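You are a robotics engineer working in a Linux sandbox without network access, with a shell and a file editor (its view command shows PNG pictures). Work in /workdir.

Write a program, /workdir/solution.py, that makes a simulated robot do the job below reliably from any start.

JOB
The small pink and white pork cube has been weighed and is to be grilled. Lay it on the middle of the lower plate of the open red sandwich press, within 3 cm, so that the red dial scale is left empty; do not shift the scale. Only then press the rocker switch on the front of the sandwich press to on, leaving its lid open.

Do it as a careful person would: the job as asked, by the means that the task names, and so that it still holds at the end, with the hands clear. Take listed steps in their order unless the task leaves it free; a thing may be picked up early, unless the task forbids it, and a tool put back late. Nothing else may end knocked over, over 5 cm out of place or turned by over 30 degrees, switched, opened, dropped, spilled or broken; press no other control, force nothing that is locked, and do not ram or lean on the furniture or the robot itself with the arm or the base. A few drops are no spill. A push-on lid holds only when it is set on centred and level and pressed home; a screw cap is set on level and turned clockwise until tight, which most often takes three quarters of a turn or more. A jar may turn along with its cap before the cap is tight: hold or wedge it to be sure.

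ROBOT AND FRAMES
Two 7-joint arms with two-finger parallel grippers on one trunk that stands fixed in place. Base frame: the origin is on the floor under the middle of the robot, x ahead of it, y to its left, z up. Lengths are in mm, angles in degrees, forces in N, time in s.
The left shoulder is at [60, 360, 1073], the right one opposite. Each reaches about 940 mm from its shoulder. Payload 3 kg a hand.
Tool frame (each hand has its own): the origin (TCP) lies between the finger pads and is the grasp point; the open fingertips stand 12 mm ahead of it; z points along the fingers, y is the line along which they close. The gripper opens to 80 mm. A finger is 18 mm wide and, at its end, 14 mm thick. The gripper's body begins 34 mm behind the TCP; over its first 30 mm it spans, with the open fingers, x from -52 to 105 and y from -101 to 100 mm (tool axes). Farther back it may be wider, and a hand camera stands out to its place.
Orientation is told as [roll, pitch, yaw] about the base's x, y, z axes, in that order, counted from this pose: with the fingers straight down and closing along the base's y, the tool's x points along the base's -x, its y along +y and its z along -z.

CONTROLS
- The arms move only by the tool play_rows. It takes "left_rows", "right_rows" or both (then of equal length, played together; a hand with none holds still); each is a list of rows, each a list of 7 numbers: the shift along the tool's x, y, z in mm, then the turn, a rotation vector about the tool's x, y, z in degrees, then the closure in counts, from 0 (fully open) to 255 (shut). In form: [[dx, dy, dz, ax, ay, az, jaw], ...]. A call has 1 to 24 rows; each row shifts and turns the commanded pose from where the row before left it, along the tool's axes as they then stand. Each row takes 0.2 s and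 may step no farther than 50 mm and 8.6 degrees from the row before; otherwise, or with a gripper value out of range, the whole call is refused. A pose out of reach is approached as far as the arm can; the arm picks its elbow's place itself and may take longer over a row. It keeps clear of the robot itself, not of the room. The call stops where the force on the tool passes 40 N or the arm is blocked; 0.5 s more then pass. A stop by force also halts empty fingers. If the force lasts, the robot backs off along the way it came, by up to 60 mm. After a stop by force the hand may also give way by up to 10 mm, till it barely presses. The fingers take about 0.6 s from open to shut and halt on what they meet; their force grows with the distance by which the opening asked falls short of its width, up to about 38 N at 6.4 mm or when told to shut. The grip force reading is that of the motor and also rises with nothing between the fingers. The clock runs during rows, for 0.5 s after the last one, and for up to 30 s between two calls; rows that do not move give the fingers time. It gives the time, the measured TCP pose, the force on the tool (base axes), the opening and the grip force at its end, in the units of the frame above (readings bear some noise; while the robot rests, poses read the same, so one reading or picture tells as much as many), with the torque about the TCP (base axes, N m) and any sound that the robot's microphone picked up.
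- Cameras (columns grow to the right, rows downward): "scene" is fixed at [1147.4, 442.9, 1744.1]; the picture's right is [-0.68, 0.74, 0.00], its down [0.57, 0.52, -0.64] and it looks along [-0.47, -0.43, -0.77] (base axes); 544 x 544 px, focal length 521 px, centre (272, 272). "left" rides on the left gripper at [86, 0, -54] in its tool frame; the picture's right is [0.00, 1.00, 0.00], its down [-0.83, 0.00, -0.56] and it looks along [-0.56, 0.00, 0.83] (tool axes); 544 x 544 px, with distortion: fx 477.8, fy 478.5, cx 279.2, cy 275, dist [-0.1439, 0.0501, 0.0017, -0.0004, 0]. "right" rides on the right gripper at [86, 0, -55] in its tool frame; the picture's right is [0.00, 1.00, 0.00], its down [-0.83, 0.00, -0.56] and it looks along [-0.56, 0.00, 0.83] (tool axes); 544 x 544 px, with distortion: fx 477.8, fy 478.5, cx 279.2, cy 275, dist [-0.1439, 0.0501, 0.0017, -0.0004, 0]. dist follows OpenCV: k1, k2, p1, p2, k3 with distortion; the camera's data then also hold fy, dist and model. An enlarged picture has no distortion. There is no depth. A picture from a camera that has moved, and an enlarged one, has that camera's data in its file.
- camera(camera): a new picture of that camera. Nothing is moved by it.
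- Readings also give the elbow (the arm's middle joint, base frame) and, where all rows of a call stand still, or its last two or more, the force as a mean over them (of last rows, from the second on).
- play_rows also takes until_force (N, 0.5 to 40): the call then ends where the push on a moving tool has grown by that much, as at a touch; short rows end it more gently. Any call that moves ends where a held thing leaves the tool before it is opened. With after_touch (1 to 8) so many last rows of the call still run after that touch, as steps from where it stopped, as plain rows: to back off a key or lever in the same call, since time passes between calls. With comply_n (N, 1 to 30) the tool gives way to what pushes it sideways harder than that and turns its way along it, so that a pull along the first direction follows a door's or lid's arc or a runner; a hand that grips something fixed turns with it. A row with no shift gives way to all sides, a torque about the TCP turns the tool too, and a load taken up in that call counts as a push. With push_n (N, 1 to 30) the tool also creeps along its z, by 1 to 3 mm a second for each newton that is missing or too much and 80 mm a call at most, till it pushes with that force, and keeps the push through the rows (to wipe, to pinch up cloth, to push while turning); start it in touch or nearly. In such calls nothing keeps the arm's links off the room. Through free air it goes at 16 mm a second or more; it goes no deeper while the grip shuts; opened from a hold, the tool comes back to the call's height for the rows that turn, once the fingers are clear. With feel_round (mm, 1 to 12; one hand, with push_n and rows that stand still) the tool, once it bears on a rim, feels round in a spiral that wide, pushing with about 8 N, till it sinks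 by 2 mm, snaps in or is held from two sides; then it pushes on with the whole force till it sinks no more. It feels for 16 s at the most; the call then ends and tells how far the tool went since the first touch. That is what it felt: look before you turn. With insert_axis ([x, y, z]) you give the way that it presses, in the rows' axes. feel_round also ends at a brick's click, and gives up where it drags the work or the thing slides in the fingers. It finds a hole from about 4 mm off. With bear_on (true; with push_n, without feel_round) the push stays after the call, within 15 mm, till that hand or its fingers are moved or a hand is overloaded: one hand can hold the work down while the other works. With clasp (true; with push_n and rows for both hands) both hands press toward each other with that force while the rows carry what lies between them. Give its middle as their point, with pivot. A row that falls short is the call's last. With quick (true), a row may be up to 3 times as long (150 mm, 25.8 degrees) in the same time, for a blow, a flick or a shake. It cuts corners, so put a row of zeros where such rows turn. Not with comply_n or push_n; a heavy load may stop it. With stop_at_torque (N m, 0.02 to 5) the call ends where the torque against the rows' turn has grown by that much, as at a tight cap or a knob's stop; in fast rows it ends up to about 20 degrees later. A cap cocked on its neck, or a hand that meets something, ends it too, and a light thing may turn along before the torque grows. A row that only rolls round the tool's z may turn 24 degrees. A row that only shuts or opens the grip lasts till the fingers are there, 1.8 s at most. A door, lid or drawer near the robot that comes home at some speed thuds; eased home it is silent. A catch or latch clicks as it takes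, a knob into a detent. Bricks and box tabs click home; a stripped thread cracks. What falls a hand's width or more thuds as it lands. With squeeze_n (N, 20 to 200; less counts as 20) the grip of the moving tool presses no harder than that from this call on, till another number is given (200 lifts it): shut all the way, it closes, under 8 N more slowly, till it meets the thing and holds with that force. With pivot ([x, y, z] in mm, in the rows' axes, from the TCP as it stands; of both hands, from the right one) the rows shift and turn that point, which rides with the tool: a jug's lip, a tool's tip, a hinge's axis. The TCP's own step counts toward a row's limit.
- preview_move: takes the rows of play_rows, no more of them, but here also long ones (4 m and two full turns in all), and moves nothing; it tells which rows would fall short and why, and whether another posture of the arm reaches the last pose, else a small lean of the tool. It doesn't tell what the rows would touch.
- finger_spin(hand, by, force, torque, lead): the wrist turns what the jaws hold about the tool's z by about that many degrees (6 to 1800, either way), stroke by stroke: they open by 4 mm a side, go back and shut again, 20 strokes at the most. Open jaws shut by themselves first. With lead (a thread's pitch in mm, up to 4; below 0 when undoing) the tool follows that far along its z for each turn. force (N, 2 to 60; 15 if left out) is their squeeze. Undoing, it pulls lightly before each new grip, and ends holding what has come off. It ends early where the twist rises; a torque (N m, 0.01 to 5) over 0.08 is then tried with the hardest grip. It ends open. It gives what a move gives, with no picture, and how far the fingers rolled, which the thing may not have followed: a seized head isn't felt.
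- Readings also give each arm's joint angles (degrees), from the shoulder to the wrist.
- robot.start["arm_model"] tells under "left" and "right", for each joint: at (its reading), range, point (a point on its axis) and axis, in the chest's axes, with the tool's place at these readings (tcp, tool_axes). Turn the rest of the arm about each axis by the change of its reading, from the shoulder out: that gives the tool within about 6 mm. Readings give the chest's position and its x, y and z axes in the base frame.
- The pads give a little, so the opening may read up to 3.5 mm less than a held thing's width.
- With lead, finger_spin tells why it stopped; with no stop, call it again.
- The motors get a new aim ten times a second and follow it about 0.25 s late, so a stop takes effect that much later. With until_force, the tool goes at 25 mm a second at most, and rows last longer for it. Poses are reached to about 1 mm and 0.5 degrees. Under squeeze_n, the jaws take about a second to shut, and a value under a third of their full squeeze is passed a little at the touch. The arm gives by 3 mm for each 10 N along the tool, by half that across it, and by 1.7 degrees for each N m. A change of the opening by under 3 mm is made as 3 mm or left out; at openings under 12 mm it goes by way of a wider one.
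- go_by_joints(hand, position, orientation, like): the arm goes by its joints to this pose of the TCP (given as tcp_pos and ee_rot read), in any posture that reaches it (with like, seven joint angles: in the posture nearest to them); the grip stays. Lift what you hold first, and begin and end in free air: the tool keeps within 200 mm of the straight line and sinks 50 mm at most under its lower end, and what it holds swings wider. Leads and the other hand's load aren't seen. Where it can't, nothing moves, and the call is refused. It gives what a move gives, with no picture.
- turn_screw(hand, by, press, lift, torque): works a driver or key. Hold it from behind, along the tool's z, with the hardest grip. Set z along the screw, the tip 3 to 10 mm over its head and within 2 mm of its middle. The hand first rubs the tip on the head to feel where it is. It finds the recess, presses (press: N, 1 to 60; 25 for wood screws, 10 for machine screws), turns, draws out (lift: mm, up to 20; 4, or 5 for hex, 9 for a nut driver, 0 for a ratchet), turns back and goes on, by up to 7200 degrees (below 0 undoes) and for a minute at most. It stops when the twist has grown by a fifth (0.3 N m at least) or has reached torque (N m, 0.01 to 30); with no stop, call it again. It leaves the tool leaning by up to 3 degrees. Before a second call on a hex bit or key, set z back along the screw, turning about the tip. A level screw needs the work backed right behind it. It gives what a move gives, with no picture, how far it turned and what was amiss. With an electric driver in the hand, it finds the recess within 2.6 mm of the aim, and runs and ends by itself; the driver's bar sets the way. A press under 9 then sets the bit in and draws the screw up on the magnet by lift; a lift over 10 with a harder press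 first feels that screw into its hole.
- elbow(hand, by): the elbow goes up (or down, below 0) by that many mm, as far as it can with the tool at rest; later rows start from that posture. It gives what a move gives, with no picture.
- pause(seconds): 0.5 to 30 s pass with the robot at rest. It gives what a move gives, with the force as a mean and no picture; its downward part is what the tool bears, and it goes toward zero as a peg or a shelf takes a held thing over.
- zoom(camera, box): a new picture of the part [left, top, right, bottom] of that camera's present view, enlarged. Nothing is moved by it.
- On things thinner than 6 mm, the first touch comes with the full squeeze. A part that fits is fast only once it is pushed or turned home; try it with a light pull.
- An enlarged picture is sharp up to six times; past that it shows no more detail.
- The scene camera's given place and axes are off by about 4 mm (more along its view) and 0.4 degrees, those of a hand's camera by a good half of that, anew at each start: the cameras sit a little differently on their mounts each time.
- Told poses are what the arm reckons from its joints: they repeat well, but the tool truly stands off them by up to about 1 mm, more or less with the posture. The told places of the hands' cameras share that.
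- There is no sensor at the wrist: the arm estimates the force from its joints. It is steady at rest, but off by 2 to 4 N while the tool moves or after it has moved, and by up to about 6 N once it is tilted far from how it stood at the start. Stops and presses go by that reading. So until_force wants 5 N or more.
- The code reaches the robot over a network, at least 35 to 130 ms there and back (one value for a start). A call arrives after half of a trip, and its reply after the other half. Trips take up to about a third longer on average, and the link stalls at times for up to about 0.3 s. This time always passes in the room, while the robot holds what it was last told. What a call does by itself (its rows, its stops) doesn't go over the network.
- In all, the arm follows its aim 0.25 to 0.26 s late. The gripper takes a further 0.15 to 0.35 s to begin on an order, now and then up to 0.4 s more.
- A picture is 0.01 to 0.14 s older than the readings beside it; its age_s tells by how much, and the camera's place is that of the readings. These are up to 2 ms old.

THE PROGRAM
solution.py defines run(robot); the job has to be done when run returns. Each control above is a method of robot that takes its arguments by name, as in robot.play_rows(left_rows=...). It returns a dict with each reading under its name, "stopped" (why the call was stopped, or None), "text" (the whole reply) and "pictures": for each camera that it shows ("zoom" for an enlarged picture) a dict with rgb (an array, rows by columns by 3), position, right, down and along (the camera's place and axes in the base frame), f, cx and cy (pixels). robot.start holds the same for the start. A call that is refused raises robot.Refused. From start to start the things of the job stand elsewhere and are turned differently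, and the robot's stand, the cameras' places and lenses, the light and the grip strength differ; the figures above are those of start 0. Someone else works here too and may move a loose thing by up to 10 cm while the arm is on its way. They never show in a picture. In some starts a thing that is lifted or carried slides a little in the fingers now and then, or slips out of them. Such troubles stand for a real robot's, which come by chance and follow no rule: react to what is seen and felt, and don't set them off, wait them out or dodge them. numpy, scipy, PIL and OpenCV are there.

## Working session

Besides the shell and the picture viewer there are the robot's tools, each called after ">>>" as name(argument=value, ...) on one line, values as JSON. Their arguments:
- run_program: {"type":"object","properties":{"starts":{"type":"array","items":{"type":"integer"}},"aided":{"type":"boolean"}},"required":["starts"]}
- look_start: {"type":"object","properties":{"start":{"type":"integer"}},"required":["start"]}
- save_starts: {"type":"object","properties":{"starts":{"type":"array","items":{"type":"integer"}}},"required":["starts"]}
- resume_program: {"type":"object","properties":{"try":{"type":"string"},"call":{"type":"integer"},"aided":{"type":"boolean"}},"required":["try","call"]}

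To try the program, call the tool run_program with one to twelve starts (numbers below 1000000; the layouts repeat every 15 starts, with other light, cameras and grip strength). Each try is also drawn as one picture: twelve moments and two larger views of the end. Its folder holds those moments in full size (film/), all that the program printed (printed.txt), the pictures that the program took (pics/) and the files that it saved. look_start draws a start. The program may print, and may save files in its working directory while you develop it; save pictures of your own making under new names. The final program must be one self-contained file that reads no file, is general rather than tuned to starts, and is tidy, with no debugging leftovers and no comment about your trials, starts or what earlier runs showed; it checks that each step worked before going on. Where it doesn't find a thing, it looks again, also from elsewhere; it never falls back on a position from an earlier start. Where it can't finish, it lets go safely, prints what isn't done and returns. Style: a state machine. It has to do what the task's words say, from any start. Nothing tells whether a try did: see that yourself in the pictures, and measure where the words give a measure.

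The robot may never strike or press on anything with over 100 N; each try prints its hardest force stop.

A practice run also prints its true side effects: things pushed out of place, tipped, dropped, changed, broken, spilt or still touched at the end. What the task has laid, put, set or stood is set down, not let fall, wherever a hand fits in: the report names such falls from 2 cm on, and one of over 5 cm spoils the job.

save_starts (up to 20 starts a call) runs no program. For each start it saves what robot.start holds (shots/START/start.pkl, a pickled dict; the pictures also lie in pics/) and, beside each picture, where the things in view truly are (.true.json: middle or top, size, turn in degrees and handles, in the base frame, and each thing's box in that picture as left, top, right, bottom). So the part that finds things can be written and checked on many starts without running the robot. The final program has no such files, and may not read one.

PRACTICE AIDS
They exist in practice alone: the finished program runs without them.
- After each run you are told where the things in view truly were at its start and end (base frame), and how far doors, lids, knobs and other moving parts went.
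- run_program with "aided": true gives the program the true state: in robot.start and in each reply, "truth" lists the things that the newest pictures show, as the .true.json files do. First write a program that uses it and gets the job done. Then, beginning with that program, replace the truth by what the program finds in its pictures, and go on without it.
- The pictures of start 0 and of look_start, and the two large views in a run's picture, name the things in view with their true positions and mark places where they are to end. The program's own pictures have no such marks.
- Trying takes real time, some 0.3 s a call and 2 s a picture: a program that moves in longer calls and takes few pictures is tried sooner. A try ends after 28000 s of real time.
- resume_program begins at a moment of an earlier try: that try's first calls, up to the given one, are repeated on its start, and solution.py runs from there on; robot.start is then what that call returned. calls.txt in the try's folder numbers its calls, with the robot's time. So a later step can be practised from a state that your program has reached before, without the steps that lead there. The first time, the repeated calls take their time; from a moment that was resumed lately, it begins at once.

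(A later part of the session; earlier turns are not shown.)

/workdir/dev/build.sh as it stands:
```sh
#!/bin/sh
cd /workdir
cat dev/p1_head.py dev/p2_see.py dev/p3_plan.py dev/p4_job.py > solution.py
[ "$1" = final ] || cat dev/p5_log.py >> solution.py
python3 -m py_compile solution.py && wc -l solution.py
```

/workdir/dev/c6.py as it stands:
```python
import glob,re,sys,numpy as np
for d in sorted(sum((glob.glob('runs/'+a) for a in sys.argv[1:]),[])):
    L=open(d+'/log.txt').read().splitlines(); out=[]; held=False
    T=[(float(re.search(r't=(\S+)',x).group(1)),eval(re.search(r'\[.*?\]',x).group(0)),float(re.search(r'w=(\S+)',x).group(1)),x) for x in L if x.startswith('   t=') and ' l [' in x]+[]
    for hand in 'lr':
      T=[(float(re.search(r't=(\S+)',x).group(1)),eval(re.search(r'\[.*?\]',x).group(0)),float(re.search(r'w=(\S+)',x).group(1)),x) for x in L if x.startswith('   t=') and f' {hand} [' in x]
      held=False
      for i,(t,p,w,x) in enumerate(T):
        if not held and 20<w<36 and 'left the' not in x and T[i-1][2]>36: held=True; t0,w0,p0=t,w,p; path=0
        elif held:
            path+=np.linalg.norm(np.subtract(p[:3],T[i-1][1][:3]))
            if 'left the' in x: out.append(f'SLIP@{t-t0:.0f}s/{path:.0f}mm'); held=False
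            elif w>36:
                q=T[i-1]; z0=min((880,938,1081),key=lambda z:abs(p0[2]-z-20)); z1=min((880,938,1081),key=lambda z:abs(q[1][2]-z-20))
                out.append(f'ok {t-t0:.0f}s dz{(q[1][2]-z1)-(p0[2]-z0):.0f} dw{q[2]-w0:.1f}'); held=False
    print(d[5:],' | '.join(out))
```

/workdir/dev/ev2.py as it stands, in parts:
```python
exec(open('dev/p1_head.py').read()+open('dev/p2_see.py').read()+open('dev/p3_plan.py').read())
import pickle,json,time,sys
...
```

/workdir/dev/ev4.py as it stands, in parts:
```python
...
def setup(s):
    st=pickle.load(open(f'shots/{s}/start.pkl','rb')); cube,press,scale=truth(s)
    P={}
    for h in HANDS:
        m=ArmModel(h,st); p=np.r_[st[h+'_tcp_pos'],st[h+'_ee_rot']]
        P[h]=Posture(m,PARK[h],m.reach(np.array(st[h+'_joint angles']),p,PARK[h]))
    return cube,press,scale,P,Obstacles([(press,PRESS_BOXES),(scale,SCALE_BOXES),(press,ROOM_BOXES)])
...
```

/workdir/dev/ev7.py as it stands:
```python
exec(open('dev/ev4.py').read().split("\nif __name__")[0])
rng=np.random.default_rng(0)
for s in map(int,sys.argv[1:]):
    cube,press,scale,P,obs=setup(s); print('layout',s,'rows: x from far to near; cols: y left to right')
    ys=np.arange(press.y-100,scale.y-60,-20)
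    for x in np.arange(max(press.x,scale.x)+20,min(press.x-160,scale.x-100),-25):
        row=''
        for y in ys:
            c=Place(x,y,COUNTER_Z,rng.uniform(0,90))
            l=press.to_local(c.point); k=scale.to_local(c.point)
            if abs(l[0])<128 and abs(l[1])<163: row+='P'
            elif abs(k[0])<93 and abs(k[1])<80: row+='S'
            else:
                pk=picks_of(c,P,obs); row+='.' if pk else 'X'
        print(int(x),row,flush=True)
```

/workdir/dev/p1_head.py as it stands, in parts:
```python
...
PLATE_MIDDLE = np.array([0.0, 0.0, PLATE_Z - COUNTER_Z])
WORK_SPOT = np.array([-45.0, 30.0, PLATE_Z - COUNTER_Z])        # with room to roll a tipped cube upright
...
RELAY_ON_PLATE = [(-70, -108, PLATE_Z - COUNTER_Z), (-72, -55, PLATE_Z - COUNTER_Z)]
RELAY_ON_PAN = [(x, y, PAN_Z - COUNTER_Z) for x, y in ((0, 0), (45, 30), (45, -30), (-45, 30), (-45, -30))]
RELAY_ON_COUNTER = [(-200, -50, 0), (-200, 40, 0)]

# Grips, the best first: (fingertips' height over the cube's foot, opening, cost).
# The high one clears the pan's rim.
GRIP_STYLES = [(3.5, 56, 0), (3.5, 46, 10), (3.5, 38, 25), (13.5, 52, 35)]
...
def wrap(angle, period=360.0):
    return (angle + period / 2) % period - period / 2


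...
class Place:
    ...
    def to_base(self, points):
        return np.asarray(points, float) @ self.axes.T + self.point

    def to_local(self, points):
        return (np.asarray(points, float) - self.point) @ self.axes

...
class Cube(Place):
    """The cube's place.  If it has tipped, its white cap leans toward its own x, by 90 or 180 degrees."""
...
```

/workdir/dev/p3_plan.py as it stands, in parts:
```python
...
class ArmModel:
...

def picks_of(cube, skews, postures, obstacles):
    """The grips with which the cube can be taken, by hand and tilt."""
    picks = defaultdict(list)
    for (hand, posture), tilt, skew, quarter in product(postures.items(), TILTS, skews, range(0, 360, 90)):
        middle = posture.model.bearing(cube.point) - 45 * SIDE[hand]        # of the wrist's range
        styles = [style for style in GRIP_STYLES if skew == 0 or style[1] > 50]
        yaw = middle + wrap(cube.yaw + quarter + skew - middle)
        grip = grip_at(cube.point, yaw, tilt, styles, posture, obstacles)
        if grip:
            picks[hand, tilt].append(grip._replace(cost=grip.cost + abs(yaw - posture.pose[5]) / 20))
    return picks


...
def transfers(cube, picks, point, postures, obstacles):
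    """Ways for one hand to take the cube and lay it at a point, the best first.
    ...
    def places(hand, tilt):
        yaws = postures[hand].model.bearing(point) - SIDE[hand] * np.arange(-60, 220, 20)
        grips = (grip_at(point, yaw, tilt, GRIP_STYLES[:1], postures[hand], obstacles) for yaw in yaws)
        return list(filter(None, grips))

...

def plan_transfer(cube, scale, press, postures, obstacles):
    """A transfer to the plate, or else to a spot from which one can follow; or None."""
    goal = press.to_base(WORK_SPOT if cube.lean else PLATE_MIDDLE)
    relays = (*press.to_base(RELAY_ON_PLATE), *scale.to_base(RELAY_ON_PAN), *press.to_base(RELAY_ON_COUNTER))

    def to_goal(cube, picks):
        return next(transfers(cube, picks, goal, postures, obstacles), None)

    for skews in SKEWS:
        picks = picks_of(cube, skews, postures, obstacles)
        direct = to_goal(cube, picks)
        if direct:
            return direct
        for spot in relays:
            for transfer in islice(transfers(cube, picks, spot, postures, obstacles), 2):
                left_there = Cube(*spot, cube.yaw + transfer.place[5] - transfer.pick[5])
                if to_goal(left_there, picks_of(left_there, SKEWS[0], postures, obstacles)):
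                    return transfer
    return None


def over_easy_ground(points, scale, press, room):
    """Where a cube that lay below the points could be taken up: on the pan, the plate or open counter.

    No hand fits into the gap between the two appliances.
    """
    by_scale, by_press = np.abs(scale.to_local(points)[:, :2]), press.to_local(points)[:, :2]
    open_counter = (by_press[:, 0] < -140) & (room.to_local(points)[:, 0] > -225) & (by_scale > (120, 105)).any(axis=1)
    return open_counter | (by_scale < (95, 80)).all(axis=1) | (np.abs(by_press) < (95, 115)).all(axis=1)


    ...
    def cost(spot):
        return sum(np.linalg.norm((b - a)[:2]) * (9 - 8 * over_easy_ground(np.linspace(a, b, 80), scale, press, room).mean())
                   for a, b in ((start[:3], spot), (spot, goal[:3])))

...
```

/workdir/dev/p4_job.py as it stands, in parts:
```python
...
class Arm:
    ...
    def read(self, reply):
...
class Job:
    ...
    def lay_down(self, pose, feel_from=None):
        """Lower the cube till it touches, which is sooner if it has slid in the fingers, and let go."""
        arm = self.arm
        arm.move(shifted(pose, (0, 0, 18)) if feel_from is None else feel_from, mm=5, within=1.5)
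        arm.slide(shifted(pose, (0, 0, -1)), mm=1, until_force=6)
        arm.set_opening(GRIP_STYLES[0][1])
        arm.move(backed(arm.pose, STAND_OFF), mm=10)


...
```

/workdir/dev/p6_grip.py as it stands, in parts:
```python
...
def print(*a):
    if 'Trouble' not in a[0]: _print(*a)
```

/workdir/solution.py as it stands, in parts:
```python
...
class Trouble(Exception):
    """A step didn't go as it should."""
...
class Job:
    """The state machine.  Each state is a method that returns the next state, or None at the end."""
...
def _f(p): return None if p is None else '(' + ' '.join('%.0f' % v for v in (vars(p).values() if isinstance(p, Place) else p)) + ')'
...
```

```bash
cd /workdir; sed -i 's/c=Place(/c=Cube(/' dev/ev6.py dev/ev7.py; sed -i 's/picks_of(c,P,obs)/picks_of(c,(0,22,-22),P,obs)/' dev/ev7.py
cat > dev/ev6.py <<'EOF'
exec(open('dev/ev4.py').read().split("\nif __name__")[0])
np.set_printoptions(suppress=True,precision=0,linewidth=200)
rng=np.random.default_rng(int(sys.argv[1]))
def short(T,press,cube): return T and f"{T.hand[0]}{T.opening} h{T.pick[2]-cube.z:.0f} t{-T.pick[4]:.0f} s{wrap(T.pick[5]-cube.yaw,90):.0f} {press.to_local(T.place[:3])[:2]}"
for s in range(int(sys.argv[2]),15,2):
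    cube,press,scale,P,obs=setup(s); out=[]
    for k in range(5):
        off=np.zeros(2) if k==0 else np.clip(rng.normal(size=2)*60,(-78,-63),(78,63))
        c=Cube(*scale.to_base([*off,201]),cube.yaw+(0 if k<3 else rng.uniform(-20,20)))
        t0=time.time(); T=plan_transfer(c,scale,press,P,obs)
        out.append(f"{off} {time.time()-t0:.0f}s {short(T,press,c)}".replace('.',''))
    print(s,' | '.join(out),flush=True)
EOF
(python3 dev/ev6.py 1 0 > /tmp/a.txt & python3 dev/ev6.py 2 1 > /tmp/b.txt; wait); cat /tmp/a.txt /tmp/b.txt | tr -s ' '
```

```text
0 [0 0] 3s r56 h18 t28 s0 [ -70 -108] | [21 49] 3s r56 h18 t28 s0 [ -70 -108] | [ 20 -63] 3s r56 h18 t-40 s0 [ -70 -108] | [54 27] 3s r56 h18 t28 s0 [ -70 -108] | [35 22] 2s r56 h18 t20 s0 [ -70 -108]
2 [0 0] 1s l56 h18 t-40 s0 [0 0] | [ 2 33] 1s l56 h18 t-48 s0 [0 0] | [-44 -10] 2s l56 h18 t20 s0 [0 0] | [-29 36] 2s l56 h18 t-40 s0 [0 0] | [-18 -47] 1s l56 h18 t20 s0 [0 0]
4 [0 0] 1s l56 h18 t-48 s0 [0 0] | [ 0 -17] 1s l56 h18 t-48 s-0 [0 0] | [78 60] 4s r52 h28 t-48 s22 [ -70 -108] | [-78 -63] 1s l52 h28 t28 s0 [0 0] | [-25 13] 1s l56 h18 t-40 s0 [0 0]
6 [0 0] 1s l56 h18 t-30 s0 [0 0] | [-7 63] 1s l52 h28 t-40 s0 [0 0] | [-67 -23] 1s l56 h18 t-48 s0 [0 0] | [78 39] 2s l52 h27 t10 s0 [0 0] | [-31 -63] 3s r52 h28 t28 s-0 [ -62 -274]
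8 [0 0] 2s r56 h18 t28 s0 [ -70 -108] | [ 7 -63] 3s r56 h18 t36 s0 [ -70 -108] | [-41 -4] 3s r56 h18 t28 s0 [ -70 -108] | [-57 -6] 1s l56 h18 t-48 s0 [0 0] | [ 2 -30] 3s r56 h18 t36 s0 [ -70 -108]
10 [0 0] 1s l56 h18 t-30 s0 [0 0] | [53 19] 1s l56 h18 t-40 s0 [0 0] | [-49 44] 2s l52 h28 t20 s0 [0 0] | [-30 53] 4s l56 h18 t28 s0 [0 0] | [55 -1] 1s l56 h18 t-40 s-0 [0 0]
12 [0 0] 1s l56 h18 t-40 s0 [0 0] | [-19 3] 1s l56 h18 t-40 s0 [0 0] | [ 16 -59] 1s l52 h28 t28 s-0 [0 0] | [-66 12] 7s r56 h18 t-40 s-0 [-72 -55] | [14 46] 1s l52 h28 t-40 s0 [0 0]
14 [0 0] 1s l56 h18 t-40 s-0 [0 0] | [15 63] 1s l56 h18 t28 s0 [0 0] | [-18 -49] 2s r56 h18 t-30 s-0 [ -70 -108] | [45 15] 1s l56 h18 t-30 s0 [0 0] | [-21 -63] 2s r52 h28 t-30 s0 [ -70 -108]
1 [0 0] 1s l56 h18 t28 s0 [0 0] | [ 11 -31] 1s l56 h18 t-30 s-0 [0 0] | [-25 -63] 2s l56 h18 t-40 s-0 [0 0] | [78 63] 2s l52 h28 t28 s0 [0 0] | [46 17] 2s l56 h18 t-30 s0 [0 0]
3 [0 0] 2s l52 h28 t-48 s0 [0 0] | [ 59 -19] 3s r56 h18 t-48 s0 [ -70 -108] | [-20 -48] 1s l56 h18 t-40 s0 [0 0] | [27 -6] 3s r56 h18 t-48 s0 [ -70 -108] | [-36 8] 1s l56 h18 t-40 s0 [0 0]
5 [0 0] 1s l56 h18 t-30 s0 [0 0] | [50 11] 1s l46 h18 t28 s0 [0 0] | [20 25] 1s l56 h18 t28 s0 [0 0] | [-61 47] 2s l52 h28 t28 s0 [0 0] | [-78 -63] 2s r52 h28 t-40 s0 [0 0]
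7 [0 0] 3s r56 h18 t20 s0 [ -70 -108] | [50 8] 3s r56 h18 t28 s0 [ -70 -108] | [65 43] 3s r52 h28 t-40 s0 [ -70 -108] | [13 17] 3s r56 h18 t20 s0 [ -70 -108] | [ 52 -63] 3s r52 h28 t28 s0 [ -70 -108]
9 [0 0] 1s l56 h18 t20 s0 [0 0] | [15 63] 2s l56 h17 t10 s-0 [0 0] | [-46 -63] 1s l52 h28 t20 s0 [0 0] | [-34 58] 1s l56 h17 t10 s0 [0 0] | [ 78 -63] 1s l52 h28 t-40 s-0 [0 0]
11 [0 0] 1s l56 h18 t20 s0 [0 0] | [ 62 -63] 6s l52 h28 t28 s0 [0 0] | [ 9 63] 5s r56 h17 t10 s0 [ -70 -108] | [ 5 60] 5s l52 h28 t28 s0 [0 0] | [ 16 -17] 1s l56 h18 t20 s0 [0 0]
13 [0 0] 1s l56 h18 t28 s0 [0 0] | [ 39 -12] 2s l56 h18 t28 s0 [0 0] | [-11 -6] 1s l56 h18 t28 s-0 [0 0] | [ 39 -63] 2s l56 h18 t20 s0 [0 0] | [-78 63] 3s r52 h28 t20 s0 [-165 -286]
```

```bash
cd /workdir; python3 - <<'EOF'
p='dev/p1_head.py'; s=open(p).read()
def rep(a,b):
    global s
    assert s.count(a)==1,(s.count(a),a)
    s=s.replace(a,b)
a=s.index("# Grips, the best first"); b=s.index("TILTS =")
s=s[:a]+'''# A grip's style is the fingertips' height over the cube's foot, the opening, and a cost.
WIDE, NARROW, TIGHT = (3.5, 56, 0), (3.5, 46, 10), (3.5, 38, 25)
HIGH = (13.5, 52, 35)               # clears the pan's rim
# Kinds of grip: styles, and the fingers' skews off the cube's faces.  Only the first holds firmly.
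GRIP_KINDS = [((WIDE, NARROW, TIGHT), (0,)), ((HIGH,), (0,)), ((WIDE, HIGH), (22, -22))]
'''+s[b:]
open(p,'w').write(s)
p='dev/p3_plan.py'; s=open(p).read()
rep('''def picks_of(cube, skews, postures, obstacles):
    """The grips with which the cube can be taken, by hand and tilt."""
    picks = defaultdict(list)
''','''def picks_of(cube, kind, postures, obstacles):
    """The grips of a kind with which the cube can be taken, by hand and tilt."""
    styles, skews = kind
    picks = defaultdict(list)
''')
rep('''        styles = [style for style in GRIP_STYLES if skew == 0 or style[1] > 50]
''','')
rep("GRIP_STYLES[:1]","[WIDE]")
a=s.index("def plan_transfer("); b=s.index("def over_easy_ground(")
s=s[:a]+'''def plan_transfer(cube, scale, press, postures, obstacles):
    """A transfer to the plate, or else to a spot from which one can follow; or None."""
    goal = press.to_base(WORK_SPOT if cube.lean else PLATE_MIDDLE)
    spots = [goal, *press.to_base(RELAY_ON_PLATE), *scale.to_base(RELAY_ON_PAN), *press.to_base(RELAY_ON_COUNTER)]

    def leads_on(transfer):
        left_there = Cube(*transfer.spot, cube.yaw + transfer.place[5] - transfer.pick[5])
        picks = picks_of(left_there, GRIP_KINDS[0], postures, obstacles)
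        return any(transfers(left_there, picks, goal, postures, obstacles))

    for kind in GRIP_KINDS:
        picks = picks_of(cube, kind, postures, obstacles)
        for spot in spots:
            for transfer in islice(transfers(cube, picks, spot, postures, obstacles), 2):
                if spot is goal or leads_on(transfer):
                    return transfer
        spots.sort(key=lambda spot: np.linalg.norm(spot - cube.point))      # a poor grip shouldn't go far
    return None


'''+s[b:]
open(p,'w').write(s)
p='dev/p4_job.py'; s=open(p).read()
rep("GRIP_STYLES[0][1]","WIDE[1]")
open(p,'w').write(s)
EOF
(python3 dev/ev6.py 1 0 > /tmp/a.txt & python3 dev/ev6.py 2 1 > /tmp/b.txt; wait); cat /tmp/a.txt /tmp/b.txt | tr -s ' '
```

```text
0 [0 0] 2s r56 h18 t28 s0 [ -70 -108] | [21 49] 2s r56 h18 t28 s0 [ -70 -108] | [ 20 -63] 2s r56 h18 t-40 s0 [ -70 -108] | [54 27] 2s r56 h18 t28 s0 [ -70 -108] | [35 22] 2s r56 h18 t20 s0 [ -70 -108]
2 [0 0] 1s l56 h18 t-40 s0 [0 0] | [ 2 33] 1s l56 h18 t-48 s0 [0 0] | [-44 -10] 1s l56 h18 t20 s0 [0 0] | [-29 36] 1s l56 h18 t-40 s0 [0 0] | [-18 -47] 1s l56 h18 t20 s0 [0 0]
4 [0 0] 1s l56 h18 t-48 s0 [0 0] | [ 0 -17] 1s l56 h18 t-48 s-0 [0 0] | [78 60] 5s r52 h28 t-48 s22 [ -63 -300] | [-78 -63] 2s r52 h27 t10 s0 [-115 -316] | [-25 13] 1s l56 h18 t-40 s0 [0 0]
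6 [0 0] 1s l56 h18 t-30 s0 [0 0] | [-7 63] 3s r56 h18 t-48 s-0 [ -70 -108] | [-67 -23] 1s l56 h18 t-48 s0 [0 0] | [78 39] 3s r52 h26 t-0 s0 [-116 -281] | [-31 -63] 2s r52 h28 t28 s-0 [ -8 -267]
8 [0 0] 2s r56 h18 t28 s0 [ -70 -108] | [ 7 -63] 3s r56 h18 t36 s0 [ -70 -108] | [-41 -4] 2s r56 h18 t28 s0 [ -70 -108] | [-57 -6] 1s l56 h18 t-48 s0 [0 0] | [ 2 -30] 3s r56 h18 t36 s0 [ -70 -108]
10 [0 0] 1s l56 h18 t-30 s0 [0 0] | [53 19] 1s l56 h18 t-40 s0 [0 0] | [-49 44] 33s l46 h18 t-30 s-0 [0 0] | [-30 53] 4s l56 h18 t28 s0 [0 0] | [55 -1] 1s l56 h18 t-40 s-0 [0 0]
12 [0 0] 1s l56 h18 t-40 s0 [0 0] | [-19 3] 2s l56 h18 t-40 s0 [0 0] | [ 16 -59] 6s r56 h18 t28 s0 [-72 -55] | [-66 12] 6s r56 h18 t-40 s-0 [-72 -55] | [14 46] 5s r56 h18 t20 s0 [-72 -55]
14 [0 0] 1s l56 h18 t-40 s-0 [0 0] | [15 63] 1s l56 h18 t28 s0 [0 0] | [-18 -49] 2s r56 h18 t-30 s-0 [ -70 -108] | [45 15] 1s l56 h18 t-30 s0 [0 0] | [-21 -63] 5s r52 h28 t20 s0 [ -35 -265]
1 [0 0] 1s l56 h18 t28 s0 [0 0] | [ 11 -31] 1s l56 h18 t-30 s-0 [0 0] | [-25 -63] 1s l56 h18 t-40 s-0 [0 0] | [78 63] 3s r52 h26 t-0 s0 [-209 -248] | [46 17] 1s l56 h18 t-30 s0 [0 0]
3 [0 0] 13s r56 h18 t-40 s0 [-72 -55] | [ 59 -19] 3s r56 h18 t-48 s0 [ -70 -108] | [-20 -48] 1s l56 h18 t-40 s0 [0 0] | [27 -6] 2s r56 h18 t-48 s0 [ -70 -108] | [-36 8] 1s l56 h18 t-40 s0 [0 0]
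5 [0 0] 1s l56 h18 t-30 s0 [0 0] | [50 11] 1s l46 h18 t28 s0 [0 0] | [20 25] 1s l56 h18 t28 s0 [0 0] | [-61 47] 3s r52 h26 t-0 s0 [-235 -369] | [-78 -63] 3s r52 h26 t-0 s0 [-192 -410]
7 [0 0] 3s r56 h18 t20 s0 [ -70 -108] | [50 8] 3s r56 h18 t28 s0 [ -70 -108] | [65 43] 7s r52 h28 t36 s0 [ -57 -264] | [13 17] 3s r56 h18 t20 s0 [ -70 -108] | [ 52 -63] 10s r52 h28 t20 s0 [ -57 -264]
9 [0 0] 1s l56 h18 t20 s0 [0 0] | [15 63] 1s l56 h17 t10 s-0 [0 0] | [-46 -63] 3s r56 h18 t-30 s0 [ -70 -108] | [-34 58] 1s l56 h17 t10 s0 [0 0] | [ 78 -63] 3s r52 h26 t-0 s0 [-156 -379]
11 [0 0] 1s l56 h18 t20 s0 [0 0] | [ 62 -63] 6s r52 h26 t-0 s0 [-216 -399] | [ 9 63] 5s r56 h17 t10 s0 [ -70 -108] | [ 5 60] 4s r56 h17 t10 s0 [ -70 -108] | [ 16 -17] 1s l56 h18 t20 s0 [0 0]
13 [0 0] 1s l56 h18 t28 s0 [0 0] | [ 39 -12] 1s l56 h18 t28 s0 [0 0] | [-11 -6] 1s l56 h18 t28 s-0 [0 0] | [ 39 -63] 1s l56 h18 t20 s0 [0 0] | [-78 63] 3s r52 h28 t20 s0 [-112 -299]
```

```bash
cd /workdir; sh dev/build.sh; grep -n 'GRIP_STYLES\|SKEWS\|CUBE_SIZE\|DEV TEST' solution.py; grep -n '^GENTLE\|^GRIP_KINDS' solution.py; python3 -m pyflakes solution.py 2>&1 | head
```

```text
1131 solution.py
43:GRIP_KINDS = [((WIDE, NARROW, TIGHT), (0,)), ((HIGH,), (0,)), ((WIDE, HIGH), (22, -22))]
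51:GENTLE_SQUEEZE = 25.0
python3.13: No module named pyflakes
```

>>> run_program(starts=[125,126,127,128,129,130,131,132,133,134,135,136])

```text
start 125: the program ran to its end; ended at 80 s after 42 calls; force stops 0; side effects: none; picture: runs/015_start125/film.png
truly, at the start (base frame, mm): pork cube middle [657.0, -267.0, 1093.0], turned -44.0 degrees; second sandwich press plate top [839.0, 90.0, 938.0], turned -90.0 degrees; sandwich press switch middle [719.0, -20.0, 908.0], turned to -7.0 degrees (shut -7.0, open 7.0); dial scale middle [659.0, -269.0, 962.0], turned 46.0 degrees; scale pan middle [657.0, -267.0, 1080.0], slid to 0.2 (shut -3.0, open 24.0); right cake case door middle [788.0, 470.0, 1060.0], slid to 0.0 (shut 0.0, open 240.0)
truly, at the end (base frame, mm): pork cube middle [846.0, 88.0, 950.0], turned 1.0 degrees; second sandwich press plate top [839.0, 90.0, 938.0], turned -90.0 degrees; sandwich press switch middle [719.0, -20.0, 907.0], turned to 7.0 degrees (shut -7.0, open 7.0); dial scale middle [659.0, -269.0, 962.0], turned 46.0 degrees; scale pan middle [657.0, -267.0, 1081.0], slid to 0.0 (shut -3.0, open 24.0)
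truly, parts that move: sandwich press switch turns from -7 (shut) to 7 (open) degrees: -7 at the start, -7 to 7 on the way, 7 at the end; scale pan slides from -3 (shut) to 24 (open) mm: 0.2 at the start, 0 to 0.2 on the way, 0 at the end; right cake case door slides from 0 (shut) to 240 (open) mm: 0 at the start, 0 to 0 on the way, 0 at the end; radio volume knob turns from 0 (shut) to 270 (open) degrees: 0 at the start, 0 to 0 on the way, 0 at the end; radio tuning knob turns from 0 (shut) to 270 (open) degrees: 0 at the start, 0 to 0 on the way, 0 at the end; battery drawer slides from 0 (shut) to 370 (open) mm: 0 at the start, 0 to 0 on the way, 0 at the end; sandwich press plate turns from 0 (shut) to 100 (open) degrees: 100 at the start, 100 to 100 on the way, 100 at the end; game drawer slides from 0 (shut) to 370 (open) mm: 0 at the start, 0 to 0 on the way, 0 at the end
Done: the cube lies on the middle of the plate and the press is on.

start 126: the program ran to its end; ended at 85 s after 47 calls; force stops 0; side effects: none; picture: runs/015_start126/film.png
truly, at the start (base frame, mm): pork cube middle [777.0, -84.0, 1093.0], turned 64.0 degrees; second sandwich press plate top [839.0, 190.0, 938.0], turned -90.0 degrees; sandwich press switch middle [719.0, 80.0, 908.0], turned to -7.0 degrees (shut -7.0, open 7.0); dial scale middle [778.0, -82.0, 962.0], turned 154.0 degrees; scale pan middle [777.0, -84.0, 1080.0], slid to 0.2 (shut -3.0, open 24.0)
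truly, at the end (base frame, mm): pork cube middle [837.0, 194.0, 950.0], turned 98.0 degrees; second sandwich press plate top [839.0, 190.0, 938.0], turned -90.0 degrees; sandwich press switch middle [719.0, 80.0, 907.0], turned to 7.0 degrees (shut -7.0, open 7.0); dial scale middle [778.0, -82.0, 962.0], turned 154.0 degrees
truly, parts that move: sandwich press switch turns from -7 (shut) to 7 (open) degrees: -7 at the start, -7 to 7 on the way, 7 at the end; scale pan slides from -3 (shut) to 24 (open) mm: 0.2 at the start, 0 to 0.2 on the way, 0 at the end; sandwich press plate turns from 0 (shut) to 100 (open) degrees: 100 at the start, 100 to 100 on the way, 100 at the end; radio volume knob turns from 0 (shut) to 270 (open) degrees: 0 at the start, 0 to 0 on the way, 0 at the end; radio tuning knob turns from 0 (shut) to 270 (open) degrees: 0 at the start, 0 to 0 on the way, 0 at the end; game drawer slides from 0 (shut) to 370 (open) mm: 0 at the start, 0 to 0 on the way, 0 at the end; battery drawer slides from 0 (shut) to 370 (open) mm: 0 at the start, 0 to 0 on the way, 0 at the end; right cake case door slides from 0 (shut) to 240 (open) mm: 0 at the start, 0 to 0 on the way, 0 at the end
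Done: the cube lies on the middle of the plate and the press is on.

start 127: the program ran to its end; ended at 122 s after 60 calls; force stops 0; side effects: none; picture: runs/015_start127/film.png
truly, at the start (base frame, mm): pork cube middle [824.0, -159.0, 1093.0], turned -96.0 degrees; second sandwich press plate top [839.0, 140.0, 938.0], turned -90.0 degrees; sandwich press switch middle [719.0, 30.0, 908.0], turned to -7.0 degrees (shut -7.0, open 7.0); dial scale middle [824.0, -162.0, 962.0], turned -6.0 degrees; scale pan middle [824.0, -159.0, 1080.0], slid to 0.2 (shut -3.0, open 24.0)
truly, at the end (base frame, mm): pork cube middle [840.0, 141.0, 950.0], turned -106.0 degrees; second sandwich press plate top [839.0, 140.0, 938.0], turned -90.0 degrees; sandwich press switch middle [719.0, 30.0, 907.0], turned to 7.0 degrees (shut -7.0, open 7.0); dial scale middle [824.0, -162.0, 962.0], turned -6.0 degrees
truly, parts that move: sandwich press switch turns from -7 (shut) to 7 (open) degrees: -7 at the start, -7 to 7 on the way, 7 at the end; scale pan slides from -3 (shut) to 24 (open) mm: 0.2 at the start, 0 to 0.2 on the way, 0 at the end; radio volume knob turns from 0 (shut) to 270 (open) degrees: 0 at the start, 0 to 0 on the way, 0 at the end; radio tuning knob turns from 0 (shut) to 270 (open) degrees: 0 at the start, 0 to 0 on the way, 0 at the end; sandwich press plate turns from 0 (shut) to 100 (open) degrees: 100 at the start, 100 to 100 on the way, 100 at the end; battery drawer slides from 0 (shut) to 370 (open) mm: 0 at the start, 0 to 0 on the way, 0 at the end; game drawer slides from 0 (shut) to 370 (open) mm: 0 at the start, 0 to 0 on the way, 0 at the end; receipt drawer slides from 0 (shut) to 370 (open) mm: 0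 at the start, 0 to 0 on the way, 0 at the end
Done: the cube lies on the middle of the plate and the press is on.

start 128: the program ran to its end; ended at 114 s after 57 calls; force stops 0; side effects: none; picture: runs/015_start128/film.png
truly, at the start (base frame, mm): pork cube middle [844.0, -187.0, 1093.0], turned -137.0 degrees; second sandwich press plate top [889.0, 140.0, 938.0], turned -90.0 degrees; sandwich press switch middle [769.0, 30.0, 908.0], turned to -7.0 degrees (shut -7.0, open 7.0); dial scale middle [842.0, -189.0, 962.0], turned -47.0 degrees; scale pan middle [844.0, -187.0, 1080.0], slid to 0.2 (shut -3.0, open 24.0); right cake case door middle [838.0, 520.0, 1060.0], slid to 0.0 (shut 0.0, open 240.0); calculator middle [710.0, -420.0, 890.0], turned -80.0 degrees
truly, at the end (base frame, mm): pork cube middle [890.0, 141.0, 950.0], turned 165.0 degrees; second sandwich press plate top [889.0, 140.0, 938.0], turned -90.0 degrees; sandwich press switch middle [769.0, 30.0, 907.0], turned to 7.0 degrees (shut -7.0, open 7.0); dial scale middle [842.0, -189.0, 962.0], turned -47.0 degrees
truly, parts that move: sandwich press switch turns from -7 (shut) to 7 (open) degrees: -7 at the start, -7 to 7 on the way, 7 at the end; scale pan slides from -3 (shut) to 24 (open) mm: 0.2 at the start, 0 to 0.3 on the way, 0 at the end; right cake case door slides from 0 (shut) to 240 (open) mm: 0 at the start, 0 to 0 on the way, 0 at the end; radio volume knob turns from 0 (shut) to 270 (open) degrees: 0 at the start, 0 to 0 on the way, 0 at the end; radio tuning knob turns from 0 (shut) to 270 (open) degrees: 0 at the start, 0 to 0 on the way, 0 at the end; sandwich press plate turns from 0 (shut) to 100 (open) degrees: 100 at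 the start, 100 to 100 on the way, 100 at the end; battery drawer slides from 0 (shut) to 370 (open) mm: 0 at the start, 0 to 0 on the way, 0 at the end; game drawer slides from 0 (shut) to 370 (open) mm: 0 at the start, 0 to 0 on the way, 0 at the end
Done: the cube lies on the middle of the plate and the press is on.

start 129: the program ran to its end; ended at 77 s after 42 calls; force stops 0; side effects: none; picture: runs/015_start129/film.png
truly, at the start (base frame, mm): pork cube middle [638.0, -159.0, 1093.0], turned -90.0 degrees; second sandwich press plate top [839.0, 190.0, 938.0], turned -90.0 degrees; sandwich press switch middle [719.0, 80.0, 908.0], turned to -7.0 degrees (shut -7.0, open 7.0); dial scale middle [638.0, -162.0, 962.0], turned 0.0 degrees; scale pan middle [638.0, -159.0, 1080.0], slid to 0.2 (shut -3.0, open 24.0)
truly, at the end (base frame, mm): pork cube middle [838.0, 186.0, 950.0], turned -102.0 degrees; second sandwich press plate top [839.0, 190.0, 938.0], turned -90.0 degrees; sandwich press switch middle [719.0, 80.0, 907.0], turned to 7.0 degrees (shut -7.0, open 7.0); dial scale middle [638.0, -162.0, 962.0], turned 0.0 degrees; scale pan middle [638.0, -159.0, 1081.0], slid to 0.0 (shut -3.0, open 24.0)
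truly, parts that move: sandwich press switch turns from -7 (shut) to 7 (open) degrees: -7 at the start, -7 to 7 on the way, 7 at the end; scale pan slides from -3 (shut) to 24 (open) mm: 0.2 at the start, 0 to 0.3 on the way, 0 at the end; radio volume knob turns from 0 (shut) to 270 (open) degrees: 0 at the start, 0 to 0 on the way, 0 at the end; radio tuning knob turns from 0 (shut) to 270 (open) degrees: 0 at the start, 0 to 0 on the way, 0 at the end; battery drawer slides from 0 (shut) to 370 (open) mm: 0 at the start, 0 to 0 on the way, 0 at the end; sandwich press plate turns from 0 (shut) to 100 (open) degrees: 100 at the start, 100 to 100 on the way, 100 at the end; game drawer slides from 0 (shut) to 370 (open) mm: 0 at the start, 0 to 0 on the way, 0 at the end; right cake case door slides from 0 (shut) to 240 (open) mm: 0 at the start, 0 to 0 on the way, 0 at the end
Done: the cube lies on the middle of the plate and the press is on.

start 130: the program ran to its end; ended at 85 s after 42 calls; force stops 0; side effects: none; picture: runs/015_start130/film.png
truly, at the start (base frame, mm): pork cube middle [738.0, -133.0, 1093.0], turned -109.0 degrees; second sandwich press plate top [839.0, 140.0, 938.0], turned -90.0 degrees; sandwich press switch middle [719.0, 30.0, 908.0], turned to -7.0 degrees (shut -7.0, open 7.0); dial scale middle [737.0, -136.0, 962.0], turned -19.0 degrees; scale pan middle [738.0, -133.0, 1080.0], slid to 0.2 (shut -3.0, open 24.0)
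truly, at the end (base frame, mm): pork cube middle [839.0, 143.0, 950.0], turned -105.0 degrees; second sandwich press plate top [839.0, 140.0, 938.0], turned -90.0 degrees; sandwich press switch middle [719.0, 30.0, 907.0], turned to 7.0 degrees (shut -7.0, open 7.0); dial scale middle [737.0, -136.0, 962.0], turned -19.0 degrees; scale pan middle [738.0, -133.0, 1081.0], slid to 0.0 (shut -3.0, open 24.0)
truly, parts that move: sandwich press switch turns from -7 (shut) to 7 (open) degrees: -7 at the start, -7 to 7 on the way, 7 at the end; scale pan slides from -3 (shut) to 24 (open) mm: 0.2 at the start, 0 to 0.2 on the way, 0 at the end; sandwich press plate turns from 0 (shut) to 100 (open) degrees: 100 at the start, 100 to 100 on the way, 100 at the end; radio volume knob turns from 0 (shut) to 270 (open) degrees: 0 at the start, 0 to 0 on the way, 0 at the end; radio tuning knob turns from 0 (shut) to 270 (open) degrees: 0 at the start, 0 to 0 on the way, 0 at the end; game drawer slides from 0 (shut) to 370 (open) mm: 0 at the start, 0 to 0 on the way, 0 at the end; battery drawer slides from 0 (shut) to 370 (open) mm: 0 at the start, 0 to 0 on the way, 0 at the end; right cake case door slides from 0 (shut) to 240 (open) mm: 0 at the start, 0 to 0 on the way, 0 at the end
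Done: the cube lies on the middle of the plate and the press is on.

start 131: the program ran to its end; ended at 79 s after 42 calls; force stops 0; side effects: none; picture: runs/015_start131/film.png
truly, at the start (base frame, mm): pork cube middle [639.0, -207.0, 1093.0], turned -163.0 degrees; second sandwich press plate top [839.0, 140.0, 938.0], turned -90.0 degrees; sandwich press switch middle [719.0, 30.0, 908.0], turned to -7.0 degrees (shut -7.0, open 7.0); dial scale middle [637.0, -208.0, 962.0], turned -73.0 degrees; scale pan middle [639.0, -207.0, 1080.0], slid to 0.2 (shut -3.0, open 24.0)
truly, at the end (base frame, mm): pork cube middle [836.0, 149.0, 950.0], turned -145.0 degrees; second sandwich press plate top [839.0, 140.0, 938.0], turned -90.0 degrees; sandwich press switch middle [719.0, 30.0, 907.0], turned to 7.0 degrees (shut -7.0, open 7.0); dial scale middle [637.0, -208.0, 962.0], turned -73.0 degrees; scale pan middle [639.0, -207.0, 1081.0], slid to 0.0 (shut -3.0, open 24.0)
truly, parts that move: sandwich press switch turns from -7 (shut) to 7 (open) degrees: -7 at the start, -7 to 7 on the way, 7 at the end; scale pan slides from -3 (shut) to 24 (open) mm: 0.2 at the start, 0 to 0.2 on the way, 0 at the end; radio volume knob turns from 0 (shut) to 270 (open) degrees: 0 at the start, 0 to 0 on the way, 0 at the end; radio tuning knob turns from 0 (shut) to 270 (open) degrees: 0 at the start, 0 to 0 on the way, 0 at the end; battery drawer slides from 0 (shut) to 370 (open) mm: 0 at the start, 0 to 0 on the way, 0 at the end; sandwich press plate turns from 0 (shut) to 100 (open) degrees: 100 at the start, 100 to 100 on the way, 100 at the end; game drawer slides from 0 (shut) to 370 (open) mm: 0 at the start, 0 to 0 on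 the way, 0 at the end; receipt drawer slides from 0 (shut) to 370 (open) mm: 0 at the start, 0 to 0 on the way, 0 at the end
Done: the cube lies on the middle of the plate and the press is on.

start 132: the program ran to its end; ended at 85 s after 45 calls; force stops 0; side effects: none; picture: runs/015_start132/film.png
truly, at the start (base frame, mm): pork cube middle [756.0, -144.0, 1093.0], turned 71.0 degrees; second sandwich press plate top [839.0, 140.0, 938.0], turned -90.0 degrees; sandwich press switch middle [719.0, 30.0, 908.0], turned to -7.0 degrees (shut -7.0, open 7.0); dial scale middle [757.0, -142.0, 962.0], turned 161.0 degrees; scale pan middle [756.0, -144.0, 1080.0], slid to 0.2 (shut -3.0, open 24.0); right cake case door middle [788.0, 520.0, 1060.0], slid to 0.0 (shut 0.0, open 240.0); sandwich press middle [856.0, 140.0, 914.0], turned -90.0 degrees; steamed cake middle [905.0, 510.0, 1070.0], turned -90.0 degrees; sandwich press plate middle [1019.0, 140.0, 1086.0], turned to 100.0 degrees (shut 0.0, open 100.0); calculator middle [660.0, -420.0, 890.0], turned -80.0 degrees; steamed cake middle [975.0, 450.0, 1070.0], turned -90.0 degrees
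truly, at the end (base frame, mm): pork cube middle [840.0, 140.0, 950.0], turned 74.0 degrees; second sandwich press plate top [839.0, 140.0, 938.0], turned -90.0 degrees; sandwich press switch middle [719.0, 30.0, 907.0], turned to 7.0 degrees (shut -7.0, open 7.0); dial scale middle [757.0, -142.0, 962.0], turned 161.0 degrees; scale pan middle [756.0, -144.0, 1081.0], slid to 0.0 (shut -3.0, open 24.0)
truly, parts that move: sandwich press switch turns from -7 (shut) to 7 (open) degrees: -7 at the start, -7 to 7 on the way, 7 at the end; scale pan slides from -3 (shut) to 24 (open) mm: 0.2 at the start, 0 to 0.2 on the way, 0 at the end; right cake case door slides from 0 (shut) to 240 (open) mm: 0 at the start, 0 to 0 on the way, 0 at the end; sandwich press plate turns from 0 (shut) to 100 (open) degrees: 100 at the start, 100 to 100 on the way, 100 at the end; radio volume knob turns from 0 (shut) to 270 (open) degrees: 0 at the start, 0 to 0 on the way, 0 at the end; radio tuning knob turns from 0 (shut) to 270 (open) degrees: 0 at the start, 0 to 0 on the way, 0 at the end; game drawer slides from 0 (shut) to 370 (open) mm: 0 at the start, 0 to 0 on the way, 0 at the end; battery drawer slides from 0 (shut) to 370 (open) mm: 0 at the start, 0 to 0 on the way, 0 at the end
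Done: the cube lies on the middle of the plate and the press is on.

start 133: the program ran to its end; ended at 84 s after 45 calls; force stops 0; side effects: none; picture: runs/015_start133/film.png
truly, at the start (base frame, mm): pork cube middle [724.0, -96.0, 1093.0], turned 110.0 degrees; second sandwich press plate top [889.0, 190.0, 938.0], turned -90.0 degrees; sandwich press switch middle [769.0, 80.0, 908.0], turned to -7.0 degrees (shut -7.0, open 7.0); dial scale middle [723.0, -94.0, 962.0], turned -160.0 degrees; scale pan middle [724.0, -96.0, 1080.0], slid to 0.2 (shut -3.0, open 24.0)
truly, at the end (base frame, mm): pork cube middle [889.0, 190.0, 950.0], turned 98.0 degrees; second sandwich press plate top [889.0, 190.0, 938.0], turned -90.0 degrees; sandwich press switch middle [769.0, 80.0, 907.0], turned to 7.0 degrees (shut -7.0, open 7.0); dial scale middle [723.0, -94.0, 962.0], turned -160.0 degrees; scale pan middle [724.0, -96.0, 1081.0], slid to 0.0 (shut -3.0, open 24.0)
truly, parts that move: sandwich press switch turns from -7 (shut) to 7 (open) degrees: -7 at the start, -7 to 7 on the way, 7 at the end; scale pan slides from -3 (shut) to 24 (open) mm: 0.2 at the start, 0 to 0.2 on the way, 0 at the end; radio volume knob turns from 0 (shut) to 270 (open) degrees: 0 at the start, 0 to 0 on the way, 0 at the end; radio tuning knob turns from 0 (shut) to 270 (open) degrees: 0 at the start, 0 to 0 on the way, 0 at the end; battery drawer slides from 0 (shut) to 370 (open) mm: 0 at the start, 0 to 0 on the way, 0 at the end; game drawer slides from 0 (shut) to 370 (open) mm: 0 at the start, 0 to 0 on the way, 0 at the end; sandwich press plate turns from 0 (shut) to 100 (open) degrees: 100 at the start, 100 to 100 on the way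, 100 at the end; receipt drawer slides from 0 (shut) to 370 (open) mm: 0 at the start, 0 to 0 on the way, 0 at the end
Done: the cube lies on the middle of the plate and the press is on.

start 134: the program ran to its end; ended at 88 s after 47 calls; force stops 0; side effects: none; picture: runs/015_start134/film.png
truly, at the start (base frame, mm): pork cube middle [804.0, -125.0, 1093.0], turned -18.0 degrees; second sandwich press plate top [839.0, 140.0, 938.0], turned -90.0 degrees; sandwich press switch middle [719.0, 30.0, 908.0], turned to -7.0 degrees (shut -7.0, open 7.0); dial scale middle [806.0, -126.0, 962.0], turned 72.0 degrees; scale pan middle [804.0, -125.0, 1080.0], slid to 0.2 (shut -3.0, open 24.0); right cake case door middle [788.0, 520.0, 1060.0], slid to 0.0 (shut 0.0, open 240.0); steamed cake middle [905.0, 510.0, 1070.0], turned -90.0 degrees; steamed cake middle [975.0, 450.0, 1070.0], turned -90.0 degrees; calculator middle [660.0, -420.0, 890.0], turned -80.0 degrees; sandwich press middle [856.0, 140.0, 914.0], turned -90.0 degrees
truly, at the end (base frame, mm): pork cube middle [834.0, 141.0, 950.0], turned -15.0 degrees; second sandwich press plate top [839.0, 140.0, 938.0], turned -90.0 degrees; sandwich press switch middle [719.0, 30.0, 907.0], turned to 7.0 degrees (shut -7.0, open 7.0); dial scale middle [806.0, -126.0, 962.0], turned 72.0 degrees
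truly, parts that move: sandwich press switch turns from -7 (shut) to 7 (open) degrees: -7 at the start, -7 to 7 on the way, 7 at the end; scale pan slides from -3 (shut) to 24 (open) mm: 0.2 at the start, 0 to 0.3 on the way, 0 at the end; right cake case door slides from 0 (shut) to 240 (open) mm: 0 at the start, 0 to 0 on the way, 0 at the end; sandwich press plate turns from 0 (shut) to 100 (open) degrees: 100 at the start, 100 to 100 on the way, 100 at the end; game drawer slides from 0 (shut) to 370 (open) mm: 0 at the start, 0 to 0 on the way, 0 at the end; radio volume knob turns from 0 (shut) to 270 (open) degrees: 0 at the start, 0 to 0 on the way, 0 at the end; radio tuning knob turns from 0 (shut) to 270 (open) degrees: 0 at the start, 0 to 0 on the way, 0 at the end; battery drawer slides from 0 (shut) to 370 (open) mm: 0 at the start, 0 to 0 on the way, 0 at the end
Done: the cube lies on the middle of the plate and the press is on.

start 135: the program ran to its end; ended at 124 s after 60 calls; force stops 0; side effects: none; picture: runs/015_start135/film.png
truly, at the start (base frame, mm): pork cube middle [844.0, -229.0, 1093.0], turned -36.0 degrees; second sandwich press plate top [889.0, 140.0, 938.0], turned -90.0 degrees; sandwich press switch middle [769.0, 30.0, 908.0], turned to -7.0 degrees (shut -7.0, open 7.0); dial scale middle [846.0, -230.0, 962.0], turned 54.0 degrees; right cake case door middle [838.0, 520.0, 1060.0], slid to 0.0 (shut 0.0, open 240.0); scale pan middle [844.0, -229.0, 1080.0], slid to 0.2 (shut -3.0, open 24.0); steamed cake middle [955.0, 450.0, 1070.0], turned -90.0 degrees; steamed cake middle [955.0, 510.0, 1070.0], turned -90.0 degrees
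truly, at the end (base frame, mm): pork cube middle [886.0, 138.0, 950.0], turned -15.0 degrees; second sandwich press plate top [889.0, 140.0, 938.0], turned -90.0 degrees; sandwich press switch middle [769.0, 30.0, 907.0], turned to 7.0 degrees (shut -7.0, open 7.0); dial scale middle [846.0, -230.0, 962.0], turned 54.0 degrees
truly, parts that move: sandwich press switch turns from -7 (shut) to 7 (open) degrees: -7 at the start, -7 to 7 on the way, 7 at the end; right cake case door slides from 0 (shut) to 240 (open) mm: 0 at the start, 0 to 0 on the way, 0 at the end; scale pan slides from -3 (shut) to 24 (open) mm: 0.2 at the start, 0 to 0.3 on the way, 0 at the end; radio volume knob turns from 0 (shut) to 270 (open) degrees: 0 at the start, 0 to 0 on the way, 0 at the end; radio tuning knob turns from 0 (shut) to 270 (open) degrees: 0 at the start, 0 to 0 on the way, 0 at the end; battery drawer slides from 0 (shut) to 370 (open) mm: 0 at the start, 0 to 0 on the way, 0 at the end; sandwich press plate turns from 0 (shut) to 100 (open) degrees: 100 at the start, 100 to 100 on the way, 100 at the end; game drawer slides from 0 (shut) to 370 (open) mm: 0 at the start, 0 to 0 on the way, 0 at the end
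Done: the cube lies on the middle of the plate and the press is on.

start 136: the program ran to its end; ended at 83 s after 45 calls; force stops 0; side effects: none; picture: runs/015_start136/film.png
truly, at the start (base frame, mm): pork cube middle [692.0, -161.0, 1093.0], turned -21.0 degrees; second sandwich press plate top [889.0, 140.0, 938.0], turned -90.0 degrees; sandwich press switch middle [769.0, 30.0, 908.0], turned to -7.0 degrees (shut -7.0, open 7.0); dial scale middle [694.0, -162.0, 962.0], turned 69.0 degrees; scale pan middle [692.0, -161.0, 1080.0], slid to 0.2 (shut -3.0, open 24.0)
truly, at the end (base frame, mm): pork cube middle [886.0, 140.0, 950.0], turned 5.0 degrees; second sandwich press plate top [890.0, 139.0, 938.0], turned -90.0 degrees; sandwich press switch middle [770.0, 29.0, 907.0], turned to 7.0 degrees (shut -7.0, open 7.0); dial scale middle [694.0, -162.0, 962.0], turned 69.0 degrees; scale pan middle [692.0, -161.0, 1081.0], slid to 0.0 (shut -3.0, open 24.0)
truly, parts that move: sandwich press switch turns from -7 (shut) to 7 (open) degrees: -7 at the start, -7 to 7 on the way, 7 at the end; scale pan slides from -3 (shut) to 24 (open) mm: 0.2 at the start, 0 to 0.4 on the way, 0 at the end; radio volume knob turns from 0 (shut) to 270 (open) degrees: 0 at the start, 0 to 0 on the way, 0 at the end; radio tuning knob turns from 0 (shut) to 270 (open) degrees: 0 at the start, 0 to 0 on the way, 0 at the end; battery drawer slides from 0 (shut) to 370 (open) mm: 0 at the start, 0 to 0 on the way, 0 at the end; game drawer slides from 0 (shut) to 370 (open) mm: 0 at the start, 0 to 0 on the way, 0 at the end; sandwich press plate turns from 0 (shut) to 100 (open) degrees: 100 at the start, 100 to 100 on the way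, 100 at the end; right cake case door slides from 0 (shut) to 240 (open) mm: 0 at the start, 0 to 0 on the way, 0 at the end
Done: the cube lies on the middle of the plate and the press is on.
```

```bash
cd /workdir; python3 dev/c6.py '015*'; grep -h '^lamp' runs/015*/log.txt | awk '{printf "%s/%s ", $3,$5}'; echo
cat > dev/p6_paths.py <<'EOF'


# DEV TEST: force the rare paths, chosen by the start
_seed = int(abs(0))
_run = run
def run(robot):
    mode = {554: 'lookouts', 538: 'giveup'}.get(int(robot.start['left_tcp_pos'][0]), 'putback')
    print('TEST', mode)
    if mode == 'lookouts':
        fit_all, calls = Job.fit_all, [0]
        def fake(self, views):
            calls[0] += 1
            ok = fit_all(self, views[2:] if len(views) == 6 else views) if calls[0] in (1, 5, 6, 10) else fit_all(self, views) if calls[0] > 10 else False
            if calls[0] in (5, 10): print('from the spare views alone:', _f(self.scale), _f(self.press), _f(self.cube))
            return ok and calls[0] not in (1, 6)
        Job.fit_all = fake
    elif mode == 'giveup':
        def set_down(self):
            raise Trouble('made-up trouble')
        Job.set_down = set_down
    else:
        grasp, calls = Job.grasp, [0]
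        def grasp2(self):
            nxt = grasp(self); calls[0] += 1
            if calls[0] == 1: raise Trouble('made-up trouble')
            return nxt
        Job.grasp = grasp2
    _run(robot)
EOF
sh dev/build.sh; cat dev/p6_paths.py >> solution.py; python3 -m py_compile solution.py
```

```text
015_start125 ok 17s dz0 dw0.0
015_start126 ok 15s dz0 dw0.0
015_start127 ok 12s dz0 dw0.0 | ok 18s dz0 dw0.0
015_start128 ok 12s dz-0 dw0.0 | ok 17s dz1 dw0.0
015_start129 ok 18s dz0 dw0.0
015_start130 ok 15s dz-0 dw0.0
015_start131 ok 18s dz1 dw0.0
015_start132 ok 13s dz12 dw-0.9
015_start133 ok 17s dz-0 dw0.0
015_start134 ok 15s dz0 dw0.0
015_start135 ok 12s dz-0 dw0.0 | ok 16s dz1 dw0.0
015_start136 ok 16s dz1 dw0.0
41/0.0 248/13.4 53/0.0 253/17.5 54/0.0 255/13.3 37/0.0 232/13.1 50/0.0 255/13.9 53/0.0 255/15.7 52/0.0 239/13.7 42/0.0 242/12.1 46/0.0 236/11.7 61/0.0 255/16.3 53/0.0 253/13.5 50/0.0 255/13.2 
1131 solution.py
```

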